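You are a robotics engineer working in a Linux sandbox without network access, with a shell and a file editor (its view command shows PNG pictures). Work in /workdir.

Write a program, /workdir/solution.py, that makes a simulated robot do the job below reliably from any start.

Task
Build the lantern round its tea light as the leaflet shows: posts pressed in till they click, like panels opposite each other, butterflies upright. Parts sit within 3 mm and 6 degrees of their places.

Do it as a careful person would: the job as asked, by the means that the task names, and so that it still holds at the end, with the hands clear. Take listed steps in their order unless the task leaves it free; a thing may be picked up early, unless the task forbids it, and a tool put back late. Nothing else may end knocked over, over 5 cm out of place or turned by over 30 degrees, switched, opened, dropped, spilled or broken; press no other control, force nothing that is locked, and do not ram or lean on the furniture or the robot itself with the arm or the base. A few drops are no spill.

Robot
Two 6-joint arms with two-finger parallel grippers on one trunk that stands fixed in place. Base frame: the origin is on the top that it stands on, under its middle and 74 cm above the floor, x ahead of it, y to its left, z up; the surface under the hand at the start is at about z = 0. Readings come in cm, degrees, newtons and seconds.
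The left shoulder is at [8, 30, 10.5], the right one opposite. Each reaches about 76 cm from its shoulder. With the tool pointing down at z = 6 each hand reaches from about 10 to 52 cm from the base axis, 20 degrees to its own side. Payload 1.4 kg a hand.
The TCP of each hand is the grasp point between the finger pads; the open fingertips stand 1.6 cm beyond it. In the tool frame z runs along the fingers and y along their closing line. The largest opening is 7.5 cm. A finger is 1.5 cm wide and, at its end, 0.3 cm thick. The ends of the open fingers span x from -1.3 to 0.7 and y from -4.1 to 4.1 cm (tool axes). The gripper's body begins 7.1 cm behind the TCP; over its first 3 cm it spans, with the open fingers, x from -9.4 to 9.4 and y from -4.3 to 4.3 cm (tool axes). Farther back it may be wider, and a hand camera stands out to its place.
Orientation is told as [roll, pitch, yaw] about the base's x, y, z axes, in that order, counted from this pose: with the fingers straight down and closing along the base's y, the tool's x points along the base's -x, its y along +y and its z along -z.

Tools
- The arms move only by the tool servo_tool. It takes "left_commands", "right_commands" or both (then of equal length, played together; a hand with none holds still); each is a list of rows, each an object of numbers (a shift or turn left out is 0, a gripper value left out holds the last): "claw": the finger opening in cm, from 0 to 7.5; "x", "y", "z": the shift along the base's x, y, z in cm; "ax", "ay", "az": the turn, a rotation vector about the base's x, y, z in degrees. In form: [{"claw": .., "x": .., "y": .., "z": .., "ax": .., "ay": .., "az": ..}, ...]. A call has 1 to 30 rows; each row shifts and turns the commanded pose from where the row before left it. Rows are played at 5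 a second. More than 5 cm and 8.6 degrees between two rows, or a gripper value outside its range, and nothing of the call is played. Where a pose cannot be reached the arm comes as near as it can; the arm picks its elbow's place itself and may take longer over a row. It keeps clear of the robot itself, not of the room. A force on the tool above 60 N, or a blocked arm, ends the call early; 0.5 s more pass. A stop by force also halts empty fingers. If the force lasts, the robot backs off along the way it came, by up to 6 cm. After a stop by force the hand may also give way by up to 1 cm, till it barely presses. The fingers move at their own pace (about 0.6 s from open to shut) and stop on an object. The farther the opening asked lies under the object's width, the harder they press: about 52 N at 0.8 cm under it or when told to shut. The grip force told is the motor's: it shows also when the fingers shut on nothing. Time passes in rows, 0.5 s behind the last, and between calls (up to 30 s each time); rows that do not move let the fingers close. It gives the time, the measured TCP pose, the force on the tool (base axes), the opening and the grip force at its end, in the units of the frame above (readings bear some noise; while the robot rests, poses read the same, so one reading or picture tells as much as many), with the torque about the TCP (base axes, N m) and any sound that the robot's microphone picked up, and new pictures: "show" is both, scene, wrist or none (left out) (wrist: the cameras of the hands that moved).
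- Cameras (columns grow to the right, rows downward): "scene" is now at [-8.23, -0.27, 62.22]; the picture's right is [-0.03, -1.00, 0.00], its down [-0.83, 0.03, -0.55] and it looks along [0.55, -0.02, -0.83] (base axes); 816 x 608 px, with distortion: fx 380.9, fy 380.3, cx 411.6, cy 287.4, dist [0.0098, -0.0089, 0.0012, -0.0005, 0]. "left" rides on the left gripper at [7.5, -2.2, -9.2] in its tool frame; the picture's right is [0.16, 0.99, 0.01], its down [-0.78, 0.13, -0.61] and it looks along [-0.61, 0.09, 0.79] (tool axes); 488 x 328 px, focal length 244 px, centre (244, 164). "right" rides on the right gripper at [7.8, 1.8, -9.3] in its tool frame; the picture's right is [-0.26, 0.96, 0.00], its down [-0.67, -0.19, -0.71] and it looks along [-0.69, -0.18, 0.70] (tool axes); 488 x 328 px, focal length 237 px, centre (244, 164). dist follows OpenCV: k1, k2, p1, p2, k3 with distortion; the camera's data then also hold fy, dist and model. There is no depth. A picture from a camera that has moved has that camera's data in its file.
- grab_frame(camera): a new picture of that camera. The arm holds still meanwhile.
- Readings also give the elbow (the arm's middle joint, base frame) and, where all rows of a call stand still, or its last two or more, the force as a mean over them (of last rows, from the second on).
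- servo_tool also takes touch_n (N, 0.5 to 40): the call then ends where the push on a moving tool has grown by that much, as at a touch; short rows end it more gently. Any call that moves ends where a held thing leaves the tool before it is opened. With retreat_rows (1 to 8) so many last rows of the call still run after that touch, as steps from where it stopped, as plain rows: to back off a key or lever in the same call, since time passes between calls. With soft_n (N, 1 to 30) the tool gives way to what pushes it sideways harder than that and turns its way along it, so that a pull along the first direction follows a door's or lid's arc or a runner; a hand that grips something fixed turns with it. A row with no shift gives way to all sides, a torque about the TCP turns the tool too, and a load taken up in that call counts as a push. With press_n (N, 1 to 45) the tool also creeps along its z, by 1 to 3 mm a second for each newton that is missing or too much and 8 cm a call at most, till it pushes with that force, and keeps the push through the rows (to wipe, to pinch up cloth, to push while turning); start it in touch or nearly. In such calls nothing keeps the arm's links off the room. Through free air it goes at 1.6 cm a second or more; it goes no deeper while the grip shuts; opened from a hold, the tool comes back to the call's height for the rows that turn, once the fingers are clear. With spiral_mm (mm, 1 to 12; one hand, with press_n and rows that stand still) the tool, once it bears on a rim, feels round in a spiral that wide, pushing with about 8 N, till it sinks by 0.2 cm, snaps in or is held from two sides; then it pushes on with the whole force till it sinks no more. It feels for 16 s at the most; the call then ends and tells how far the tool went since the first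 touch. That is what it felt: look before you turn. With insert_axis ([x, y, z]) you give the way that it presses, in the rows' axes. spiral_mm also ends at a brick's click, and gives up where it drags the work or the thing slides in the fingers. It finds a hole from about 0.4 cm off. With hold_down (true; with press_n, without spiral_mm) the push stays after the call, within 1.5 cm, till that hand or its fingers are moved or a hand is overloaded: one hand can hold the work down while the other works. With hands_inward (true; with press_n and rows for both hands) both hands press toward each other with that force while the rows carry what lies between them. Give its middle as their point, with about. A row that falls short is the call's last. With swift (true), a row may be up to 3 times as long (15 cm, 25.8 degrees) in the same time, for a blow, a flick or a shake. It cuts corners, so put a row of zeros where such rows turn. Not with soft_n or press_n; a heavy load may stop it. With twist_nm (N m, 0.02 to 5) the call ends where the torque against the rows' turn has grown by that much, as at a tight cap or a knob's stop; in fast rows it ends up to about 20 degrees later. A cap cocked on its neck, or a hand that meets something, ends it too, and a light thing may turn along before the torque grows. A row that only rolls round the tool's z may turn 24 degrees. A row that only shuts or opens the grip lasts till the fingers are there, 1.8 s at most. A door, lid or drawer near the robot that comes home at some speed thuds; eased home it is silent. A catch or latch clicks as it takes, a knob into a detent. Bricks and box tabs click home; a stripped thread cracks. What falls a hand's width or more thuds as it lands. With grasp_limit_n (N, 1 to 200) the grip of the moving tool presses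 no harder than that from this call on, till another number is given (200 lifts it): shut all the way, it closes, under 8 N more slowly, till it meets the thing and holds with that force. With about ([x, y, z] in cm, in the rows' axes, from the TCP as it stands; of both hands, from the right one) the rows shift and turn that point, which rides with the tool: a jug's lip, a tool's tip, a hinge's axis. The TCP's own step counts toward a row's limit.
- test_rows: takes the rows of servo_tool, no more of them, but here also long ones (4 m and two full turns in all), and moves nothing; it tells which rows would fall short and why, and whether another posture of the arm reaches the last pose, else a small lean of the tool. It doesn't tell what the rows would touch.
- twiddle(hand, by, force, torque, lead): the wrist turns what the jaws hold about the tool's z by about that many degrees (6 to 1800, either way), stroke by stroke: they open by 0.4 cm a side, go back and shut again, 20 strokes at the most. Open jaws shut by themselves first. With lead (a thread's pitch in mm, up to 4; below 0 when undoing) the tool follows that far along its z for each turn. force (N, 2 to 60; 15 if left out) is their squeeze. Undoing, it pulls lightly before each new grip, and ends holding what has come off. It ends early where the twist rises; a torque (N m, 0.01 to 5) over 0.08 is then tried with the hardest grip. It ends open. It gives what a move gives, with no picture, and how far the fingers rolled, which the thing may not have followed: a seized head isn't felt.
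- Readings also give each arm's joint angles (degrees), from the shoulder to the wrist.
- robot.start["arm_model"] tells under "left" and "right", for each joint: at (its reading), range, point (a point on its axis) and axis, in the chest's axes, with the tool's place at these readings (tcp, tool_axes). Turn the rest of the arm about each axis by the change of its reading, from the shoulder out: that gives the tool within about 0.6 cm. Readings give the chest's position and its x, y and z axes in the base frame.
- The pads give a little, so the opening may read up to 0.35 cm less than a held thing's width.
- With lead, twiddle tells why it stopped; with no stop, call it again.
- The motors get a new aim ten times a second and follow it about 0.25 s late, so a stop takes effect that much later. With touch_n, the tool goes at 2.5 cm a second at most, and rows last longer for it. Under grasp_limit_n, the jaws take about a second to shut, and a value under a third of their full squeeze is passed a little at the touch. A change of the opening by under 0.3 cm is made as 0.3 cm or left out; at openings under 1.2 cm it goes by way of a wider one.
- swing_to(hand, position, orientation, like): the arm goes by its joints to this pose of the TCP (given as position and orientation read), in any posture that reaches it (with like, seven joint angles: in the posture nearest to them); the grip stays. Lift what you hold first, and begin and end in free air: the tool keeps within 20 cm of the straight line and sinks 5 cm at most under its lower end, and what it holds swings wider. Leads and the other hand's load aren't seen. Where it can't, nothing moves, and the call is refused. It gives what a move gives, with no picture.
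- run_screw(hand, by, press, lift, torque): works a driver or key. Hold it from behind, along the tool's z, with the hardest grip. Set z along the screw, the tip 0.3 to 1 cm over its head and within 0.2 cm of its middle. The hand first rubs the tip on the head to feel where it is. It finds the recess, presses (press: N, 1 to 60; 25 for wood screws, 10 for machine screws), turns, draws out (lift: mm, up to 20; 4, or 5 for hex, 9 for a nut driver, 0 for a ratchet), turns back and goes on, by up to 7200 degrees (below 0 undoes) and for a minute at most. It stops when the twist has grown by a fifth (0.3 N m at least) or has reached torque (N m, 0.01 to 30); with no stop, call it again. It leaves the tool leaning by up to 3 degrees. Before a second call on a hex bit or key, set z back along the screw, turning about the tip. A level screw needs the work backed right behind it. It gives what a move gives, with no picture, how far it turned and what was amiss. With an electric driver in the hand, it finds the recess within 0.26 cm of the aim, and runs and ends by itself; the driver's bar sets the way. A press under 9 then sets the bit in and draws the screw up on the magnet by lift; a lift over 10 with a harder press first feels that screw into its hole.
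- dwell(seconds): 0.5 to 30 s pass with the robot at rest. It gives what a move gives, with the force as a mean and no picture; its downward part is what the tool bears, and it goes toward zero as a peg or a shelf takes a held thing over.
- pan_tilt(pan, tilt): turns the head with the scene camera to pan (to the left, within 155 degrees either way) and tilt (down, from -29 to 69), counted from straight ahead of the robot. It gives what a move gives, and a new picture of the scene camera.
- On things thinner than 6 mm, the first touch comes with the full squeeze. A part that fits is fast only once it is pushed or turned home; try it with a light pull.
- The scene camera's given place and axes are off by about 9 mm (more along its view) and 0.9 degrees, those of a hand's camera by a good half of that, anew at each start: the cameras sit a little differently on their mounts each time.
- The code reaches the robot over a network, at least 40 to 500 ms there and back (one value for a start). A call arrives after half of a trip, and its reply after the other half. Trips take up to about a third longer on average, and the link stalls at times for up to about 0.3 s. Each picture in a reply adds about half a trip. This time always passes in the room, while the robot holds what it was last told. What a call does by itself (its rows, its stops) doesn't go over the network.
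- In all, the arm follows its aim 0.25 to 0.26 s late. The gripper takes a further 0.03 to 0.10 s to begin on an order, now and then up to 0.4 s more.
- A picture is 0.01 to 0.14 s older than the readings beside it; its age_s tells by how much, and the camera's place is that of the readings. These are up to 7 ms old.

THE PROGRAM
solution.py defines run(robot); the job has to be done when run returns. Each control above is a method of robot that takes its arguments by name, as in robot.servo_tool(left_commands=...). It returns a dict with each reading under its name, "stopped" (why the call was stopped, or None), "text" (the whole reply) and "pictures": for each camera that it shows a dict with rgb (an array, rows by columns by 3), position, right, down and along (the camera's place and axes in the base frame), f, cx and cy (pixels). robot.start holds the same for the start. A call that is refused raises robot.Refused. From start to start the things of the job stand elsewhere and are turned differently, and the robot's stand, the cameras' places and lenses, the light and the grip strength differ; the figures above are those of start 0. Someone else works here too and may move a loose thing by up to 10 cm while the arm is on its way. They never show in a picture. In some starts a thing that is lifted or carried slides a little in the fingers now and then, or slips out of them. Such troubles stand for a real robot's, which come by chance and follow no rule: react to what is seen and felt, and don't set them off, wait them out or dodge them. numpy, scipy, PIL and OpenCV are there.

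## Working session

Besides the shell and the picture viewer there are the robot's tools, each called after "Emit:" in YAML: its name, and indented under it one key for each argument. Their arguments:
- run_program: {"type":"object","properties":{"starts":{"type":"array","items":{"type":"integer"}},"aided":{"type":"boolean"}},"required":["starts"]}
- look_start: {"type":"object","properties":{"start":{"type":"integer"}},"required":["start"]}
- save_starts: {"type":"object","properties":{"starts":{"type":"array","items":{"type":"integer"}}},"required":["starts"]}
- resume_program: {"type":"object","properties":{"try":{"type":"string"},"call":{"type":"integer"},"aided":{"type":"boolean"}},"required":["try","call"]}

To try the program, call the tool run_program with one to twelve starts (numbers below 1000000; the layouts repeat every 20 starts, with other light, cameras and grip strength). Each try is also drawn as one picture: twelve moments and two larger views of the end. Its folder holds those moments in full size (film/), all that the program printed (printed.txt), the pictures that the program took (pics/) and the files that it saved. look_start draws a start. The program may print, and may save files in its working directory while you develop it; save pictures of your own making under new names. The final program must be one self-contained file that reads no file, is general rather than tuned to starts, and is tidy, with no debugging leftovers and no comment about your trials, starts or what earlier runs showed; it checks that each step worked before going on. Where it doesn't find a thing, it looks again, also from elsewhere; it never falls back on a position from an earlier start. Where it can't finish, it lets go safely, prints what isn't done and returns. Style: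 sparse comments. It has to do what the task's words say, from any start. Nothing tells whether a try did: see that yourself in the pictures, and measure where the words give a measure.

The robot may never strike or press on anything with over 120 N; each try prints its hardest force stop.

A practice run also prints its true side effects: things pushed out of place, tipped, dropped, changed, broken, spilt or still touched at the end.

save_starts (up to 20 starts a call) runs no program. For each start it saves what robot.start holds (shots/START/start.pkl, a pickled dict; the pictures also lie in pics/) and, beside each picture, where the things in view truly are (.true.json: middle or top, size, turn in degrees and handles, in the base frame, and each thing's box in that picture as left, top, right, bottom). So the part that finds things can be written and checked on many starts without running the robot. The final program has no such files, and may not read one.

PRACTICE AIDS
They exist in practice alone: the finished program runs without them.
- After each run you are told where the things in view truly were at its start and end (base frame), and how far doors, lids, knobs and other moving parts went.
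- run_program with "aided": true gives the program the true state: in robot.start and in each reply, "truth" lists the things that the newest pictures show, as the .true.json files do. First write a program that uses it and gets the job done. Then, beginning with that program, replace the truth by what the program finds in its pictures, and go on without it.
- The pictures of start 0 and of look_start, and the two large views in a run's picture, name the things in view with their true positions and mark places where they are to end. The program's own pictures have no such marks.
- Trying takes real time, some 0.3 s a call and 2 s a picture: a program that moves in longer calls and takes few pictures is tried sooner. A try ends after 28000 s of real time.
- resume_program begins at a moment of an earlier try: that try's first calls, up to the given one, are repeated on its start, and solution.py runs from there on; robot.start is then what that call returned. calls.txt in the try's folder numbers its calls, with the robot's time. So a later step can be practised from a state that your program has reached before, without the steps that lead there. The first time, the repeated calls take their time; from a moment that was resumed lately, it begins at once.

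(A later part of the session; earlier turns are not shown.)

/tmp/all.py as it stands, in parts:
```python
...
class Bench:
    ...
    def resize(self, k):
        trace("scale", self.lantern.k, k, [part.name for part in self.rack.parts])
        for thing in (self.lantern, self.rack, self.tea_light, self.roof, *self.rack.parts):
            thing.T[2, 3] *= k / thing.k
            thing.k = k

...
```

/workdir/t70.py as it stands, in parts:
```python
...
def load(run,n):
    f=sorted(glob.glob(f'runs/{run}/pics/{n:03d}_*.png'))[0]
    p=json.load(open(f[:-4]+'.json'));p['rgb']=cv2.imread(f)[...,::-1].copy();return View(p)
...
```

Emit:
run_program:
  starts: [168,169,170,171,172,173,174,175,176,177,178,179]

```text
start 168: the program ran to its end; ended at 854 s after 502 calls; force stops 0; side effects: none; picture: runs/045_start168/film.png
truly, at the start (base frame, cm): square lantern base middle [17.4, -9.8, 0.8], turned -177.0 degrees; teal butterfly panel middle [17.0, 13.6, 5.1], turned -103.0 degrees; purple flower panel middle [24.7, 11.7, 5.1], turned -103.0 degrees; teal butterfly panel middle [21.0, 12.6, 5.1], turned -103.0 degrees; purple flower panel middle [28.9, 10.7, 5.1], turned -103.0 degrees; white wax tea light middle [15.3, -32.4, 1.7], turned 102.0 degrees; lantern roof middle [31.2, -30.9, 3.4], turned -90.0 degrees; grooved post middle [15.2, 6.8, 5.1], turned 131.0 degrees; grooved post middle [19.2, 5.9, 5.1], turned 25.0 degrees; grooved post middle [23.1, 4.9, 5.1], turned 97.0 degrees; grooved post middle [27.1, 4.0, 5.1], turned -160.0 degrees; roof board middle [22.0, -27.7, 0.4], turned -92.0 degrees; panel rack middle [22.2, 9.9, 0.9], turned -103.0 degrees; lantern leaflet middle [44.4, 0.3, 12.7], turned -90.0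 degrees; pink napkin middle [23.3, -61.3, 1.4], its own corners [[19.5, -64.3, -0.1], [14.3, -58.2, -0.1], [19.8, -50.2, -0.1], [34.2, -70.2, -0.1]], 32% lying open
truly, at the end (base frame, cm): square lantern base middle [17.5, -9.5, 0.8], turned -176.0 degrees; teal butterfly panel middle [13.8, -9.7, 5.4], turned -86.0 degrees; lantern roof middle [17.5, -9.5, 12.0], turned 4.0 degrees; grooved post middle [13.6, -6.1, 5.1], turned 95.0 degrees; grooved post middle [20.9, -5.5, 5.1], turned 94.0 degrees; grooved post middle [14.1, -13.4, 5.1], turned 94.0 degrees; pink napkin middle [23.3, -61.3, 1.4], its own corners [[19.5, -64.3, -0.1], [14.3, -58.2, -0.1], [19.8, -50.2, -0.1], [34.2, -70.2, -0.1]], 32% lying open; roof board middle [22.0, -27.7, 0.4], turned -92.0 degrees; panel rack middle [22.2, 10.0, 0.9], turned -103.0 degrees
The lantern is built.

start 169: the program ran to its end; ended at 1084 s after 582 calls; force stops 0; side effects: none; picture: runs/045_start169/film.png
truly, at the start (base frame, cm): square lantern base middle [26.3, -6.1, 0.4], turned -13.0 degrees; teal butterfly panel middle [27.8, 15.9, 4.8], turned -107.0 degrees; purple flower panel middle [31.8, 14.7, 4.8], turned -107.0 degrees; teal butterfly panel middle [35.5, 13.6, 4.8], turned -107.0 degrees; purple flower panel middle [39.9, 12.3, 4.8], turned -107.0 degrees; white wax tea light middle [27.1, -25.8, 1.4], turned 37.0 degrees; lantern roof middle [35.6, -21.8, 3.4], turned -171.0 degrees; grooved post middle [25.5, 9.1, 4.8], turned 19.0 degrees; grooved post middle [29.5, 7.9, 4.8], turned 106.0 degrees; grooved post middle [33.6, 6.7, 4.8], turned -149.0 degrees; grooved post middle [37.6, 5.5, 4.8], turned -152.0 degrees; roof board middle [30.0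, -22.5, 0.0], turned -91.0 degrees; panel rack middle [32.9, 11.9, 0.5], turned -107.0 degrees; lantern leaflet middle [55.1, 4.9, 11.9], turned -89.0 degrees; pink napkin middle [30.0, -57.4, 0.9], its own corners [[26.0, -60.2, -0.6], [21.2, -53.7, -0.6], [27.2, -46.1, -0.6], [40.3, -66.9, -0.6]], 32% lying open
truly, at the end (base frame, cm): square lantern base middle [26.3, -6.1, 0.4], turned -13.0 degrees; teal butterfly panel middle [30.0, -7.0, 5.2], turned -103.0 degrees; purple flower panel middle [25.4, -9.8, 5.2], turned -13.0 degrees; teal butterfly panel middle [22.6, -5.2, 5.2], turned -103.0 degrees; purple flower panel middle [27.1, -2.4, 5.2], turned -14.0 degrees; lantern roof middle [26.3, -6.1, 12.0], turned -103.0 degrees; grooved post middle [29.1, -10.7, 4.9], turned 77.0 degrees; grooved post middle [30.8, -3.3, 4.9], turned 166.0 degrees; grooved post middle [23.4, -1.5, 4.9], turned 166.0 degrees; grooved post middle [21.7, -8.9, 4.9], turned 167.0 degrees; pink napkin middle [30.0, -57.4, 0.9], its own corners [[26.0, -60.2, -0.6], [21.2, -53.7, -0.6], [27.2, -46.1, -0.6], [40.3, -66.9, -0.6]], 32% lying open; roof board middle [30.0, -22.5, 0.0], turned -91.0 degrees; panel rack middle [33.0, 11.9, 0.5], turned -107.0 degrees
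The lantern is built.

start 170: the program ran to its end; ended at 932 s after 492 calls; force stops 0; side effects: none; picture: runs/045_start170/film.png
truly, at the start (base frame, cm): square lantern base middle [29.3, 1.1, 0.4], turned 151.0 degrees; teal butterfly panel middle [26.0, 23.6, 4.5], turned -101.0 degrees; purple flower panel middle [29.8, 22.9, 4.5], turned -101.0 degrees; teal butterfly panel middle [33.6, 22.2, 4.5], turned -101.0 degrees; purple flower panel middle [37.4, 21.4, 4.5], turned -101.0 degrees; white wax tea light middle [20.4, -18.6, 1.2], turned 54.0 degrees; lantern roof middle [34.2, -23.1, 2.9], turned -94.0 degrees; grooved post middle [24.5, 17.1, 4.5], turned 160.0 degrees; grooved post middle [28.3, 16.4, 4.5], turned -48.0 degrees; grooved post middle [32.2, 15.6, 4.5], turned 44.0 degrees; grooved post middle [36.0, 14.9, 4.5], turned 88.0 degrees; panel rack middle [31.1, 20.4, 0.5], turned -101.0 degrees; roof board middle [28.0, -18.6, 0.0], turned -90.0 degrees; pink napkin middle [26.6, -49.9, 1.0], its own corners [[22.5, -52.5, -0.5], [18.0, -45.9, -0.5], [24.2, -38.6, -0.5], [36.6, -59.7, -0.5]], 32% lying open; lantern leaflet middle [53.4, 2.2, 11.8], turned -87.0 degrees
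truly, at the end (base frame, cm): square lantern base middle [29.3, 1.1, 0.4], turned 151.0 degrees; teal butterfly panel middle [32.4, -0.6, 4.8], turned 61.0 degrees; purple flower panel middle [27.6, -2.0, 4.8], turned -29.0 degrees; teal butterfly panel middle [26.2, 2.9, 4.8], turned 61.0 degrees; purple flower panel middle [31.0, 4.2, 4.8], turned -29.0 degrees; lantern roof middle [29.4, 1.2, 11.1], turned -29.0 degrees; grooved post middle [30.7, -3.6, 4.5], turned 152.0 degrees; grooved post middle [27.9, 5.9, 4.5], turned 61.0 degrees; grooved post middle [24.5, -0.2, 4.5], turned 61.0 degrees; grooved post middle [34.1, 2.5, 4.5], turned 61.0 degrees; pink napkin middle [26.6, -49.9, 1.0], its own corners [[22.5, -52.5, -0.5], [18.0, -45.9, -0.5], [24.2, -38.6, -0.5], [36.6, -59.7, -0.5]], 32% lying open; panel rack middle [31.1, 20.4, 0.5], turned -101.0 degrees; roof board middle [28.0, -18.6, 0.0], turned -90.0 degrees
The lantern is built.

start 171: the program ran to its end; ended at 817 s after 456 calls; force stops 0; side effects: none; picture: runs/045_start171/film.png
truly, at the start (base frame, cm): square lantern base middle [29.4, -3.9, 0.9], turned -25.0 degrees; teal butterfly panel middle [12.6, 14.7, 5.2], turned -80.0 degrees; purple flower panel middle [16.6, 15.4, 5.2], turned -80.0 degrees; teal butterfly panel middle [20.7, 16.1, 5.2], turned -80.0 degrees; purple flower panel middle [24.5, 16.8, 5.2], turned -80.0 degrees; white wax tea light middle [22.4, -32.1, 1.7], turned 43.0 degrees; lantern roof middle [32.9, -26.4, 3.7], turned -142.0 degrees; grooved post middle [13.6, 7.7, 5.2], turned -31.0 degrees; grooved post middle [17.6, 8.4, 5.2], turned 176.0 degrees; grooved post middle [21.7, 9.1, 5.2], turned 139.0 degrees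; grooved post middle [25.7, 9.8, 5.2], turned -84.0 degrees; roof board middle [27.2, -25.2, 0.5], turned -67.0 degrees; pink napkin middle [35.1, -54.6, 1.5], its own corners [[32.0, -58.3, 0.0], [25.7, -53.4, 0.0], [29.4, -44.5, 0.0], [47.6, -61.0, 0.0]], 32% lying open; panel rack middle [18.8, 13.4, 1.1], turned -80.0 degrees; lantern leaflet middle [48.6, 0.1, 12.8], turned -69.0 degrees
truly, at the end (base frame, cm): square lantern base middle [29.4, -3.9, 0.9], turned -26.0 degrees; teal butterfly panel middle [32.7, -5.5, 5.6], turned -115.0 degrees; purple flower panel middle [27.8, -7.2, 5.6], turned -26.0 degrees; teal butterfly panel middle [26.1, -2.3, 5.6], turned -116.0 degrees; purple flower panel middle [31.0, -0.5, 5.6], turned -26.0 degrees; lantern roof middle [29.5, -3.8, 12.2], turned -116.0 degrees; grooved post middle [24.5, -5.6, 5.3], turned -25.0 degrees; grooved post middle [34.3, -2.1, 5.3], turned 154.0 degrees; grooved post middle [27.7, 1.1, 5.3], turned 155.0 degrees; grooved post middle [31.1, -8.8, 5.3], turned -115.0 degrees; pink napkin middle [35.1, -54.6, 1.5], its own corners [[32.0, -58.3, 0.0], [25.7, -53.4, 0.0], [29.4, -44.5, 0.0], [47.6, -61.0, 0.0]], 32% lying open; roof board middle [27.2, -25.2, 0.5], turned -67.0 degrees; panel rack middle [18.8, 13.4, 1.1], turned -80.0 degrees
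The lantern is built.

start 172: the program ran to its end; ended at 1006 s after 541 calls; force stops 0; side effects: none; picture: runs/045_start172/film.png
truly, at the start (base frame, cm): square lantern base middle [27.0, -9.3, 0.6], turned 72.0 degrees; teal butterfly panel middle [24.5, 10.4, 4.9], turned -95.0 degrees; purple flower panel middle [28.5, 10.0, 4.9], turned -95.0 degrees; teal butterfly panel middle [32.6, 9.7, 4.9], turned -95.0 degrees; purple flower panel middle [36.7, 9.3, 4.9], turned -95.0 degrees; white wax tea light middle [27.7, -22.5, 1.6], turned 101.0 degrees; lantern roof middle [38.4, -30.1, 3.6], turned 89.0 degrees; grooved post middle [23.6, 3.5, 4.9], turned -116.0 degrees; grooved post middle [27.7, 3.1, 4.9], turned -30.0 degrees; grooved post middle [31.8, 2.7, 4.9], turned 71.0 degrees; grooved post middle [35.8, 2.3, 4.9], turned 22.0 degrees; roof board middle [33.7, -25.3, 0.3], turned -76.0 degrees; panel rack middle [30.1, 7.6, 0.8], turned -95.0 degrees; lantern leaflet middle [57.7, -5.7, 12.2], turned -72.0 degrees; pink napkin middle [40.2, -60.7, 1.2], its own corners [[36.7, -64.1, -0.3], [30.9, -58.6, -0.3], [35.3, -50.1, -0.3], [52.0, -68.1, -0.3]], 32% lying open
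truly, at the end (base frame, cm): square lantern base middle [27.0, -9.2, 0.6], turned 71.0 degrees; teal butterfly panel middle [25.8, -12.6, 5.3], turned -19.0 degrees; purple flower panel middle [30.5, -10.3, 5.3], turned -109.0 degrees; teal butterfly panel middle [28.2, -5.6, 5.3], turned -19.0 degrees; purple flower panel middle [23.5, -8.0, 5.3], turned -109.0 degrees; lantern roof middle [27.0, -9.2, 11.9], turned 160.0 degrees; grooved post middle [29.3, -13.9, 5.0], turned -109.0 degrees; grooved post middle [24.7, -4.5, 5.0], turned -19.0 degrees; grooved post middle [22.3, -11.4, 5.0], turned 160.0 degrees; grooved post middle [31.7, -6.9, 5.0], turned 71.0 degrees; roof board middle [33.7, -25.3, 0.3], turned -76.0 degrees; pink napkin middle [40.2, -60.7, 1.2], its own corners [[36.7, -64.1, -0.3], [30.9, -58.6, -0.3], [35.3, -50.1, -0.3], [52.0, -68.1, -0.3]], 32% lying open; panel rack middle [30.1, 7.6, 0.8], turned -95.0 degrees
The lantern is built.

start 173: the program ran to its end; ended at 994 s after 504 calls; force stops 0; side effects: none; picture: runs/045_start173/film.png
truly, at the start (base frame, cm): square lantern base middle [27.4, -2.8, 0.6], turned -76.0 degrees; teal butterfly panel middle [21.2, 21.4, 4.7], turned -67.0 degrees; purple flower panel middle [24.8, 22.9, 4.7], turned -67.0 degrees; teal butterfly panel middle [28.5, 24.4, 4.7], turned -67.0 degrees; purple flower panel middle [32.1, 25.9, 4.7], turned -67.0 degrees; white wax tea light middle [33.3, -20.4, 1.5], turned -48.0 degrees; lantern roof middle [43.1, -14.7, 3.4], turned 4.0 degrees; grooved post middle [23.6, 15.1, 4.7], turned -42.0 degrees; grooved post middle [27.2, 16.6, 4.7], turned 46.0 degrees; grooved post middle [30.8, 18.1, 4.7], turned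 -136.0 degrees; grooved post middle [34.5, 19.6, 4.7], turned 55.0 degrees; roof board middle [36.9, -16.8, 0.2], turned -78.0 degrees; panel rack middle [27.3, 21.5, 0.7], turned -67.0 degrees; pink napkin middle [44.9, -47.8, 1.2], its own corners [[41.8, -51.6, -0.3], [35.4, -46.7, -0.3], [39.0, -37.8, -0.3], [57.4, -54.1, -0.3]], 32% lying open; lantern leaflet middle [58.9, 0.4, 12.3], turned -77.0 degrees
truly, at the end (base frame, cm): square lantern base middle [27.4, -2.9, 0.6], turned -76.0 degrees; teal butterfly panel middle [28.3, -6.3, 5.1], turned 15.0 degrees; purple flower panel middle [30.9, -2.0, 5.1], turned -76.0 degrees; teal butterfly panel middle [26.6, 0.6, 5.1], turned 14.0 degrees; purple flower panel middle [24.0, -3.8, 5.1], turned -76.0 degrees; white wax tea light middle [27.4, -3.0, 1.8], turned -17.0 degrees; lantern roof middle [27.5, -2.8, 11.4], turned 14.0 degrees; grooved post middle [31.7, -5.4, 4.8], turned -75.0 degrees; grooved post middle [24.8, -7.2, 4.8], turned -75.0 degrees; grooved post middle [30.0, 1.4, 4.8], turned 104.0 degrees; grooved post middle [23.1, -0.3, 4.8], turned 15.0 degrees; pink napkin middle [44.9, -47.8, 1.2], its own corners [[41.8, -51.6, -0.3], [35.4, -46.7, -0.3], [39.0, -37.8, -0.3], [57.4, -54.1, -0.3]], 32% lying open; panel rack middle [27.2, 21.5, 0.7], turned -67.0 degrees; roof board middle [36.9, -16.8, 0.2], turned -78.0 degrees
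The lantern is built.

start 174: the program ran to its end; ended at 1059 s after 494 calls; force stops 0; side effects: none; picture: runs/045_start174/film.png
truly, at the start (base frame, cm): square lantern base middle [28.0, -4.9, 0.0], turned 11.0 degrees; teal butterfly panel middle [16.5, 11.3, 4.2], turned -75.0 degrees; purple flower panel middle [20.4, 12.4, 4.2], turned -75.0 degrees; teal butterfly panel middle [24.3, 13.4, 4.2], turned -75.0 degrees; purple flower panel middle [28.2, 14.5, 4.2], turned -75.0 degrees; white wax tea light middle [28.0, -17.4, 1.0], turned 94.0 degrees; lantern roof middle [38.7, -16.1, 2.6], turned -49.0 degrees; grooved post middle [18.1, 4.6, 4.2], turned -23.0 degrees; grooved post middle [22.0, 5.6, 4.2], turned 159.0 degrees; grooved post middle [25.9, 6.7, 4.2], turned 67.0 degrees; grooved post middle [29.8, 7.7, 4.2], turned 118.0 degrees; roof board middle [31.8, -21.3, -0.4], turned -95.0 degrees; panel rack middle [22.8, 10.6, 0.1], turned -75.0 degrees; pink napkin middle [39.0, -56.2, 0.6], its own corners [[35.8, -59.9, -0.9], [29.5, -55.0, -0.9], [33.3, -46.1, -0.9], [51.5, -62.6, -0.9]], 32% lying open; lantern leaflet middle [54.5, -1.2, 11.7], turned -83.0 degrees
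truly, at the end (base frame, cm): square lantern base middle [28.1, -4.8, 0.0], turned 12.0 degrees; teal butterfly panel middle [28.9, -8.4, 4.6], turned -168.0 degrees; purple flower panel middle [31.7, -4.1, 4.6], turned -78.0 degrees; teal butterfly panel middle [27.3, -1.3, 4.6], turned 11.0 degrees; purple flower panel middle [24.5, -5.5, 4.6], turned -78.0 degrees; lantern roof middle [28.0, -4.8, 11.1], turned -78.0 degrees; grooved post middle [32.4, -7.7, 4.3], turned -168.0 degrees; grooved post middle [25.3, -9.1, 4.3], turned 12.0 degrees; grooved post middle [23.8, -2.0, 4.3], turned 100.0 degrees; grooved post middle [31.0, -0.5, 4.3], turned 102.0 degrees; pink napkin middle [39.0, -56.2, 0.6], its own corners [[35.8, -59.9, -0.9], [29.5, -55.0, -0.9], [33.3, -46.1, -0.9], [51.5, -62.6, -0.9]], 32% lying open; roof board middle [31.8, -21.3, -0.4], turned -95.0 degrees; panel rack middle [22.7, 10.6, 0.1], turned -74.0 degrees
The lantern is built.

start 175: the program ran to its end; ended at 898 s after 403 calls; force stops 0; side effects: none; picture: runs/045_start175/film.png
truly, at the start (base frame, cm): square lantern base middle [28.2, -2.7, 0.3], turned -92.0 degrees; teal butterfly panel middle [18.0, 12.5, 4.5], turned -78.0 degrees; purple flower panel middle [21.9, 13.4, 4.5], turned -78.0 degrees; teal butterfly panel middle [25.8, 14.2, 4.5], turned -78.0 degrees; purple flower panel middle [29.7, 15.0, 4.5], turned -78.0 degrees; white wax tea light middle [19.9, -21.6, 1.2], turned 4.0 degrees; lantern roof middle [22.1, -33.5, 2.7], turned 17.0 degrees; grooved post middle [19.2, 5.8, 4.5], turned 175.0 degrees; grooved post middle [23.1, 6.6, 4.5], turned -68.0 degrees; grooved post middle [27.0, 7.5, 4.5], turned 50.0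 degrees; grooved post middle [30.9, 8.3, 4.5], turned 174.0 degrees; roof board middle [26.7, -25.4, -0.1], turned -87.0 degrees; lantern leaflet middle [50.1, -9.0, 12.5], turned -86.0 degrees; panel rack middle [24.1, 11.5, 0.5], turned -78.0 degrees; pink napkin middle [34.0, -57.8, 0.9], its own corners [[30.6, -61.2, -0.6], [24.7, -55.7, -0.6], [29.2, -47.2, -0.6], [45.9, -65.3, -0.6]], 32% lying open
truly, at the end (base frame, cm): square lantern base middle [28.2, -2.7, 0.3], turned -90.0 degrees; purple flower panel middle [28.2, -6.4, 4.9], turned 180.0 degrees; teal butterfly panel middle [24.6, -2.7, 4.9], turned -90.0 degrees; purple flower panel middle [28.2, 0.9, 4.9], turned 0.0 degrees; lantern roof middle [28.2, -2.8, 11.3], turned 90.0 degrees; grooved post middle [31.9, 0.8, 4.6], turned 179.0 degrees; grooved post middle [31.8, -6.4, 4.6], turned -90.0 degrees; grooved post middle [24.7, 0.9, 4.6], turned 0.0 degrees; grooved post middle [24.6, -6.3, 4.6], turned -90.0 degrees; pink napkin middle [34.0, -57.8, 0.9], its own corners [[30.6, -61.2, -0.6], [24.7, -55.7, -0.6], [29.2, -47.2, -0.6], [45.9, -65.3, -0.6]], 32% lying open; roof board middle [26.7, -25.4, -0.1], turned -87.0 degrees; panel rack middle [24.1, 11.5, 0.5], turned -78.0 degrees; lantern leaflet middle [50.1, -9.0, 12.5], turned -86.0 degrees
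The lantern is built.

start 176: the program ran to its end; ended at 794 s after 434 calls; force stops 0; side effects: none; picture: runs/045_start176/film.png
truly, at the start (base frame, cm): square lantern base middle [31.3, -6.5, 0.2], turned 41.0 degrees; teal butterfly panel middle [26.7, 16.9, 4.4], turned -88.0 degrees; purple flower panel middle [30.7, 17.1, 4.4], turned -88.0 degrees; teal butterfly panel middle [34.6, 17.2, 4.4], turned -88.0 degrees; purple flower panel middle [38.6, 17.4, 4.4], turned -88.0 degrees; white wax tea light middle [25.6, -20.9, 1.1], turned 43.0 degrees; lantern roof middle [33.0, -25.8, 3.0], turned 83.0 degrees; grooved post middle [26.7, 10.1, 4.4], turned -86.0 degrees; grooved post middle [30.7, 10.2, 4.4], turned 41.0 degrees; grooved post middle [34.7, 10.4, 4.4], turned 76.0 degrees; grooved post middle [38.7, 10.6, 4.4], turned -72.0 degrees; roof board middle [29.6, -24.2, -0.2], turned -102.0 degrees; panel rack middle [32.5, 14.9, 0.4], turned -88.0 degrees; lantern leaflet middle [52.7, -14.5, 12.2], turned -96.0 degrees; pink napkin middle [29.3, -55.0, 0.8], its own corners [[25.3, -57.8, -0.7], [20.5, -51.4, -0.7], [26.4, -43.8, -0.7], [39.8, -64.4, -0.7]], 32% lying open
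truly, at the end (base frame, cm): square lantern base middle [31.4, -6.5, 0.2], turned 42.0 degrees; teal butterfly panel middle [33.8, -9.2, 4.8], turned -138.0 degrees; purple flower panel middle [28.7, -9.0, 4.8], turned -48.0 degrees; teal butterfly panel middle [29.0, -3.8, 4.8], turned -138.0 degrees; purple flower panel middle [34.1, -4.2, 4.8], turned -48.0 degrees; lantern roof middle [31.4, -6.6, 11.2], turned 131.0 degrees; grooved post middle [36.5, -6.8, 4.5], turned -138.0 degrees; grooved post middle [31.1, -11.6, 4.5], turned -49.0 degrees; grooved post middle [26.3, -6.2, 4.5], turned 41.0 degrees; grooved post middle [31.7, -1.4, 4.5], turned -139.0 degrees; pink napkin middle [29.3, -55.0, 0.8], its own corners [[25.3, -57.8, -0.7], [20.5, -51.4, -0.7], [26.4, -43.8, -0.7], [39.8, -64.4, -0.7]], 32% lying open; roof board middle [29.6, -24.2, -0.2], turned -102.0 degrees; panel rack middle [32.4, 14.9, 0.4], turned -88.0 degrees; lantern leaflet middle [52.7, -14.5, 12.2], turned -96.0 degrees
The lantern is built.

start 177: the program ran to its end; ended at 1042 s after 574 calls; force stops 0; side effects: none; picture: runs/045_start177/film.png
truly, at the start (base frame, cm): square lantern base middle [24.5, -0.2, 0.4], turned -120.0 degrees; teal butterfly panel middle [24.0, 20.8, 4.7], turned -93.0 degrees; purple flower panel middle [28.2, 20.6, 4.7], turned -93.0 degrees; teal butterfly panel middle [32.4, 20.4, 4.7], turned -93.0 degrees; purple flower panel middle [36.5, 20.2, 4.7], turned -93.0 degrees; white wax tea light middle [25.7, -25.0, 1.2], turned 179.0 degrees; lantern roof middle [21.3, -17.8, 3.2], turned 84.0 degrees; grooved post middle [23.5, 13.7, 4.7], turned -49.0 degrees; grooved post middle [27.6, 13.5,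 4.7], turned 72.0 degrees; grooved post middle [31.8, 13.3, 4.7], turned -4.0 degrees; grooved post middle [35.9, 13.1, 4.7], turned 171.0 degrees; panel rack middle [29.9, 18.1, 0.5], turned -93.0 degrees; roof board middle [22.0, -19.3, -0.1], turned -94.0 degrees; lantern leaflet middle [54.3, -7.8, 11.8], turned -105.0 degrees; pink napkin middle [23.2, -51.9, 0.9], its own corners [[19.0, -54.4, -0.6], [14.7, -47.7, -0.6], [21.0, -40.5, -0.6], [33.0, -62.0, -0.6]], 32% lying open
truly, at the end (base frame, cm): square lantern base middle [24.4, -0.3, 0.4], turned -120.0 degrees; teal butterfly panel middle [27.7, -2.1, 5.1], turned -120.0 degrees; purple flower panel middle [22.6, -3.5, 5.1], turned -30.0 degrees; teal butterfly panel middle [21.2, 1.6, 5.1], turned -120.0 degrees; purple flower panel middle [26.3, 3.0, 5.1], turned -30.0 degrees; lantern roof middle [24.5, -0.2, 11.8], turned 150.0 degrees; grooved post middle [19.3, -1.7, 4.8], turned -120.0 degrees; grooved post middle [29.6, 1.1, 4.8], turned 61.0 degrees; grooved post middle [25.9, -5.4, 4.8], turned -29.0 degrees; grooved post middle [23.0, 4.9, 4.8], turned 150.0 degrees; pink napkin middle [23.2, -51.9, 0.9], its own corners [[19.0, -54.4, -0.6], [14.7, -47.7, -0.6], [21.0, -40.5, -0.6], [33.0, -62.0, -0.6]], 32% lying open; roof board middle [22.0, -19.3, -0.1], turned -94.0 degrees; panel rack middle [29.9, 18.1, 0.5], turned -93.0 degrees
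The lantern is built.

start 178: the program ran to its end; ended at 821 s after 440 calls; force stops 0; side effects: none; picture: runs/045_start178/film.png
truly, at the start (base frame, cm): square lantern base middle [27.1, 5.2, 0.4], turned 138.0 degrees; teal butterfly panel middle [20.4, 25.3, 4.7], turned -104.0 degrees; purple flower panel middle [24.4, 24.3, 4.7], turned -104.0 degrees; teal butterfly panel middle [32.3, 22.3, 4.7], turned -104.0 degrees; purple flower panel middle [28.4, 23.3, 4.7], turned -104.0 degrees; white wax tea light middle [18.7, -15.1, 1.3], turned 81.0 degrees; lantern roof middle [30.6, -15.7, 2.9], turned 154.0 degrees; grooved post middle [18.5, 18.5, 4.7], turned 147.0 degrees; grooved post middle [22.4, 17.5, 4.7], turned -158.0 degrees; grooved post middle [26.4, 16.5, 4.7], turned -55.0 degrees; grooved post middle [30.4, 15.5, 4.7], turned -97.0 degrees; panel rack middle [25.6, 21.6, 0.5], turned -104.0 degrees; lantern leaflet middle [49.6, -5.8, 11.8], turned -98.0 degrees; roof board middle [22.1, -19.2, 0.0], turned -106.0 degrees; pink napkin middle [21.5, -50.7, 0.9], its own corners [[17.3, -53.3, -0.6], [12.8, -46.6, -0.6], [19.1, -39.3, -0.6], [31.4, -60.5, -0.6]], 32% lying open
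truly, at the end (base frame, cm): square lantern base middle [27.1, 5.1, 0.4], turned 138.0 degrees; teal butterfly panel middle [29.6, 7.9, 5.1], turned -42.0 degrees; purple flower panel middle [29.9, 2.6, 5.1], turned -133.0 degrees; teal butterfly panel middle [24.6, 2.4, 5.1], turned -42.0 degrees; purple flower panel middle [24.4, 7.7, 5.1], turned -132.0 degrees; white wax tea light middle [27.1, 5.0, 1.6], turned 92.0 degrees; lantern roof middle [27.1, 5.1, 11.7], turned 138.0 degrees; grooved post middle [21.9, 4.9, 4.8], turned -132.0 degrees; grooved post middle [26.9, 10.4, 4.8], turned 138.0 degrees; grooved post middle [27.4, -0.1, 4.8], turned -42.0 degrees; grooved post middle [32.4, 5.4, 4.8], turned -133.0 degrees; pink napkin middle [21.5, -50.7, 0.9], its own corners [[17.3, -53.3, -0.6], [12.8, -46.6, -0.6], [19.1, -39.3, -0.6], [31.4, -60.5, -0.6]], 32% lying open; panel rack middle [25.6, 21.6, 0.5], turned -104.0 degrees; roof board middle [22.1, -19.2, 0.0], turned -106.0 degrees; lantern leaflet middle [49.6, -5.8, 11.8], turned -98.0 degrees
The lantern is built.

start 179: the simulator could not run this start; take another
```

```bash
cd /workdir && ls runs/045_start168 runs/045_start168/film; ls runs/045_start168/pics | tail -4; sed -n '1,3p;100,102p' runs/045_start168/calls.txt | cut -c1-250; cat mont1.py; cat runs/045_start*/calls.txt | sed -E 's/[-0-9.]+/N/g' | sort | uniq -c | sort -rn | head -20 | cut -c1-200
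```

```text
runs/045_start168:
calls.txt
film
film.png
pics
printed.txt
solution.py

runs/045_start168/film:
00_0s.png
01_8s.png
02_38s.png
03_90s.png
04_132s.png
05_190s.png
06_266s.png
07_379s.png
08_524s.png
09_648s.png
10_759s.png
11_854s.png
543_right.json
543_right.png
548_right.json
548_right.png
1 0.1 s grab_frame
2 0.3 s grab_frame
3 0.4 s grab_frame
100 160.5 s servo_tool
101 161.2 s servo_tool
102 162.9 s servo_tool
import sys,glob,cv2,numpy as np
out,run=sys.argv[1:3];ims=[]
for n in sys.argv[3:]:
    f=sorted(glob.glob(f'runs/{run}/pics/{n}_*.png'))[0]
    im=cv2.resize(cv2.imread(f),(640,430));cv2.putText(im,n,(5,25),0,0.9,(0,255,255),2);ims.append(im)
while len(ims)%2: ims.append(ims[0]*0)
cv2.imwrite(f'v/{out}.png',np.vstack([np.hstack(ims[i:i+2]) for i in range(0,len(ims),2)]))
   5151 N N s servo_tool
    149 N N s swing_to
    122 N N s grab_frame
```

View /workdir/runs/045_start168/film.png

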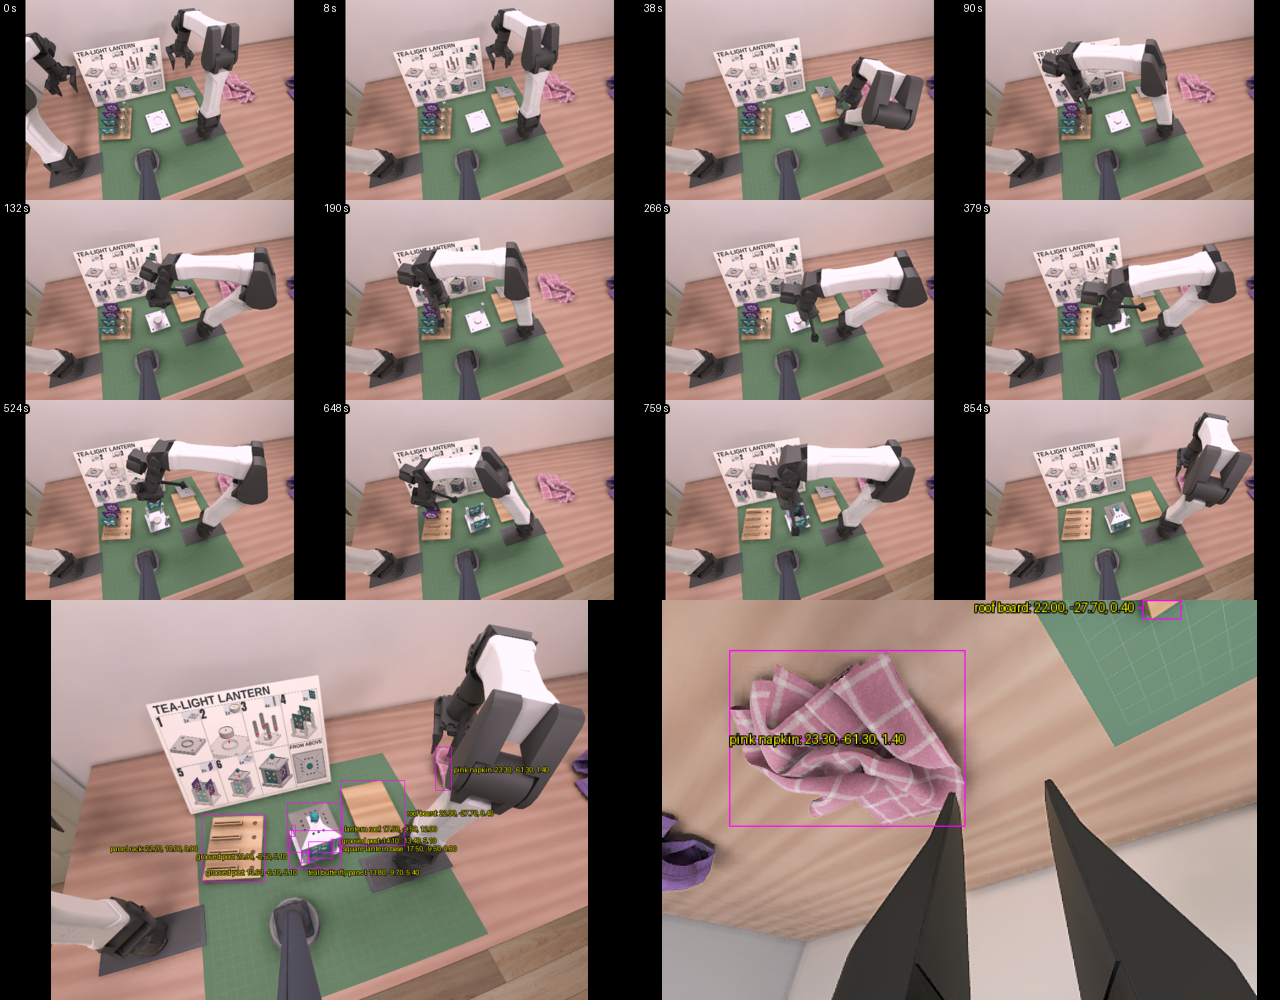

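```bash
cd /workdir && cat runs/045_start168/pics/548_right.json | head -c 500; echo; cat > chk.py <<'EOF'
import sys,glob,json,cv2,numpy as np,os
tiles=[]
for d in sorted(glob.glob(f'runs/{sys.argv[1]}_*')):
    F=sorted(glob.glob(d+'/pics/*.png'),key=lambda f:int(os.path.basename(f).split('_')[0]))
    if len(F)<20: continue
    W=[f for f in F if 'scene' not in f]
    print(d[5:],len(W),'wrist; scene at',[os.path.basename(f)[:3] for f in F if 'scene' in f])
    z=[json.load(open(f[:-3]+'json'))['position'][2] for f in W]
    i=max(range(len(W)-16,len(W)),key=lambda i:z[i]+0.05*i)
    im=cv2.resize(cv2.imread(W[i]),(440,296));cv2.putText(im,d[-3:]+' '+os.path.basename(W[i])[:3],(5,290),0,0.7,(0,255,255),2);tiles.append(im)
while len(tiles)%3: tiles.append(tiles[0]*0)
cv2.imwrite('v/a.png',np.vstack([np.hstack(tiles[i:i+3]) for i in range(0,len(tiles),3)]))
EOF
python3 chk.py 045
```

```text
{"position": [18.03, -20.09, 25.38], "right": [-0.9941, 0.1033, -0.0327], "down": [0.0504, 0.7079, 0.7045], "along": [0.0959, 0.6987, -0.7089], "f": 225.2, "cx": 244.0, "cy": 164.0, "age_s": 0.024}
045_start168 109 wrist; scene at ['000', '001', '004', '005', '006', '007', '023', '519', '541']
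045_start169 116 wrist; scene at ['000', '001', '004', '005', '006', '007', '024', '603']
045_start170 108 wrist; scene at ['000', '001', '004', '005', '006', '007', '023', '491']
045_start171 105 wrist; scene at ['000', '001', '004', '005', '006', '007', '023', '457', '478', '494', '497']
045_start172 118 wrist; scene at ['000', '001', '004', '005', '006', '007', '023', '030', '556', '575', '582', '585']
045_start173 110 wrist; scene at ['000', '001', '004', '005', '006', '007', '024', '524']
045_start174 112 wrist; scene at ['000', '001', '004', '005', '006', '007', '024', '490', '510', '523', '527', '531', '535', '538']
045_start175 103 wrist; scene at ['000', '001', '004', '005', '006', '007', '024', '419', '437', '442', '445']
045_start176 101 wrist; scene at ['000', '001', '004', '005', '006', '007', '023', '453']
045_start177 113 wrist; scene at ['000', '001', '004', '005', '006', '007', '024', '568']
045_start178 104 wrist; scene at ['000', '001', '004', '005', '006', '007', '023', '443', '460', '465', '469', '473', '476', '479']
```

View /workdir/v/a.png

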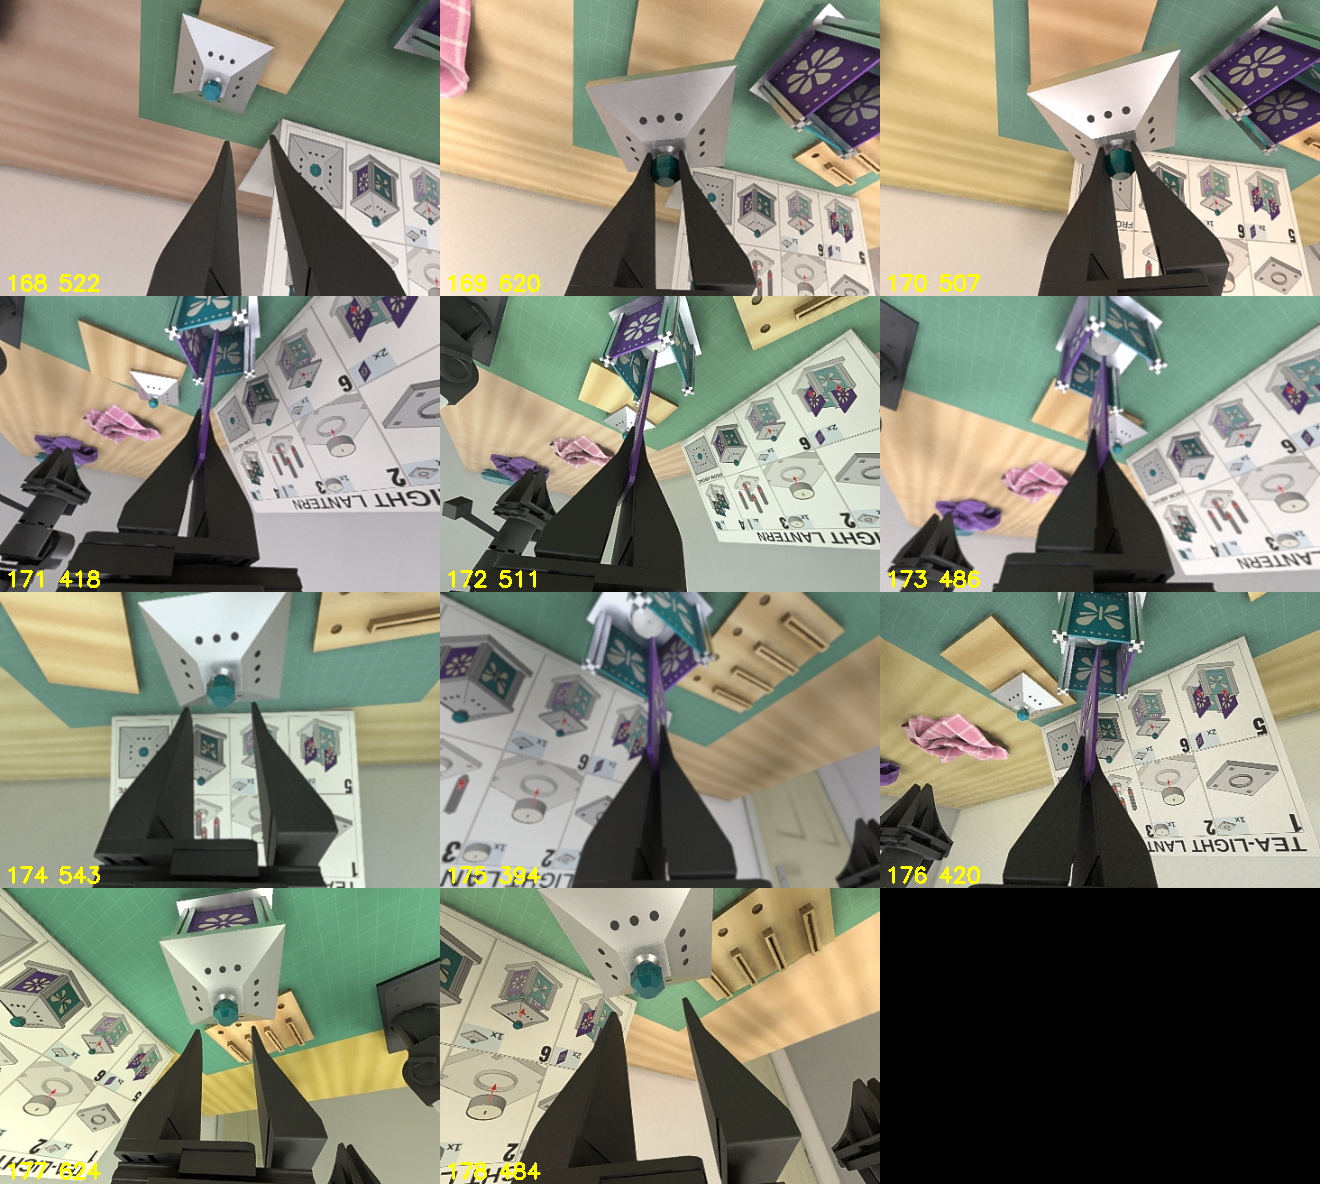

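```bash
cd /workdir && python3 - <<'EOF'
import glob,os,cv2,numpy as np
rows=[]
for d,n in (('045_start168',519),('045_start175',419)):
    F=sorted(glob.glob(f'runs/{d}/pics/*.png'));W=[f for f in F if 'scene' not in f]
    i=max(k for k,f in enumerate(W) if int(os.path.basename(f)[:3])<n)
    r=[]
    for k in (i,i+4,len(W)-1):
        im=cv2.imread(W[k]);cv2.putText(im,d[-3:]+' '+os.path.basename(W[k])[:3],(5,320),0,0.7,(0,255,255),2);r.append(im)
    rows.append(np.hstack(r))
r=[]
for n in ('023','030'): r.append(cv2.resize(cv2.imread(f'runs/045_start172/pics/{n}_scene.png'),(488,328)))
r.append(cv2.resize(cv2.imread('runs/045_start168/pics/519_scene.png'),(488,328)))
cv2.imwrite('v/a.png',np.vstack(rows+[np.hstack(r)]))
EOF
cmp solution.py final_v12.py && echo same
```

```text
same
```

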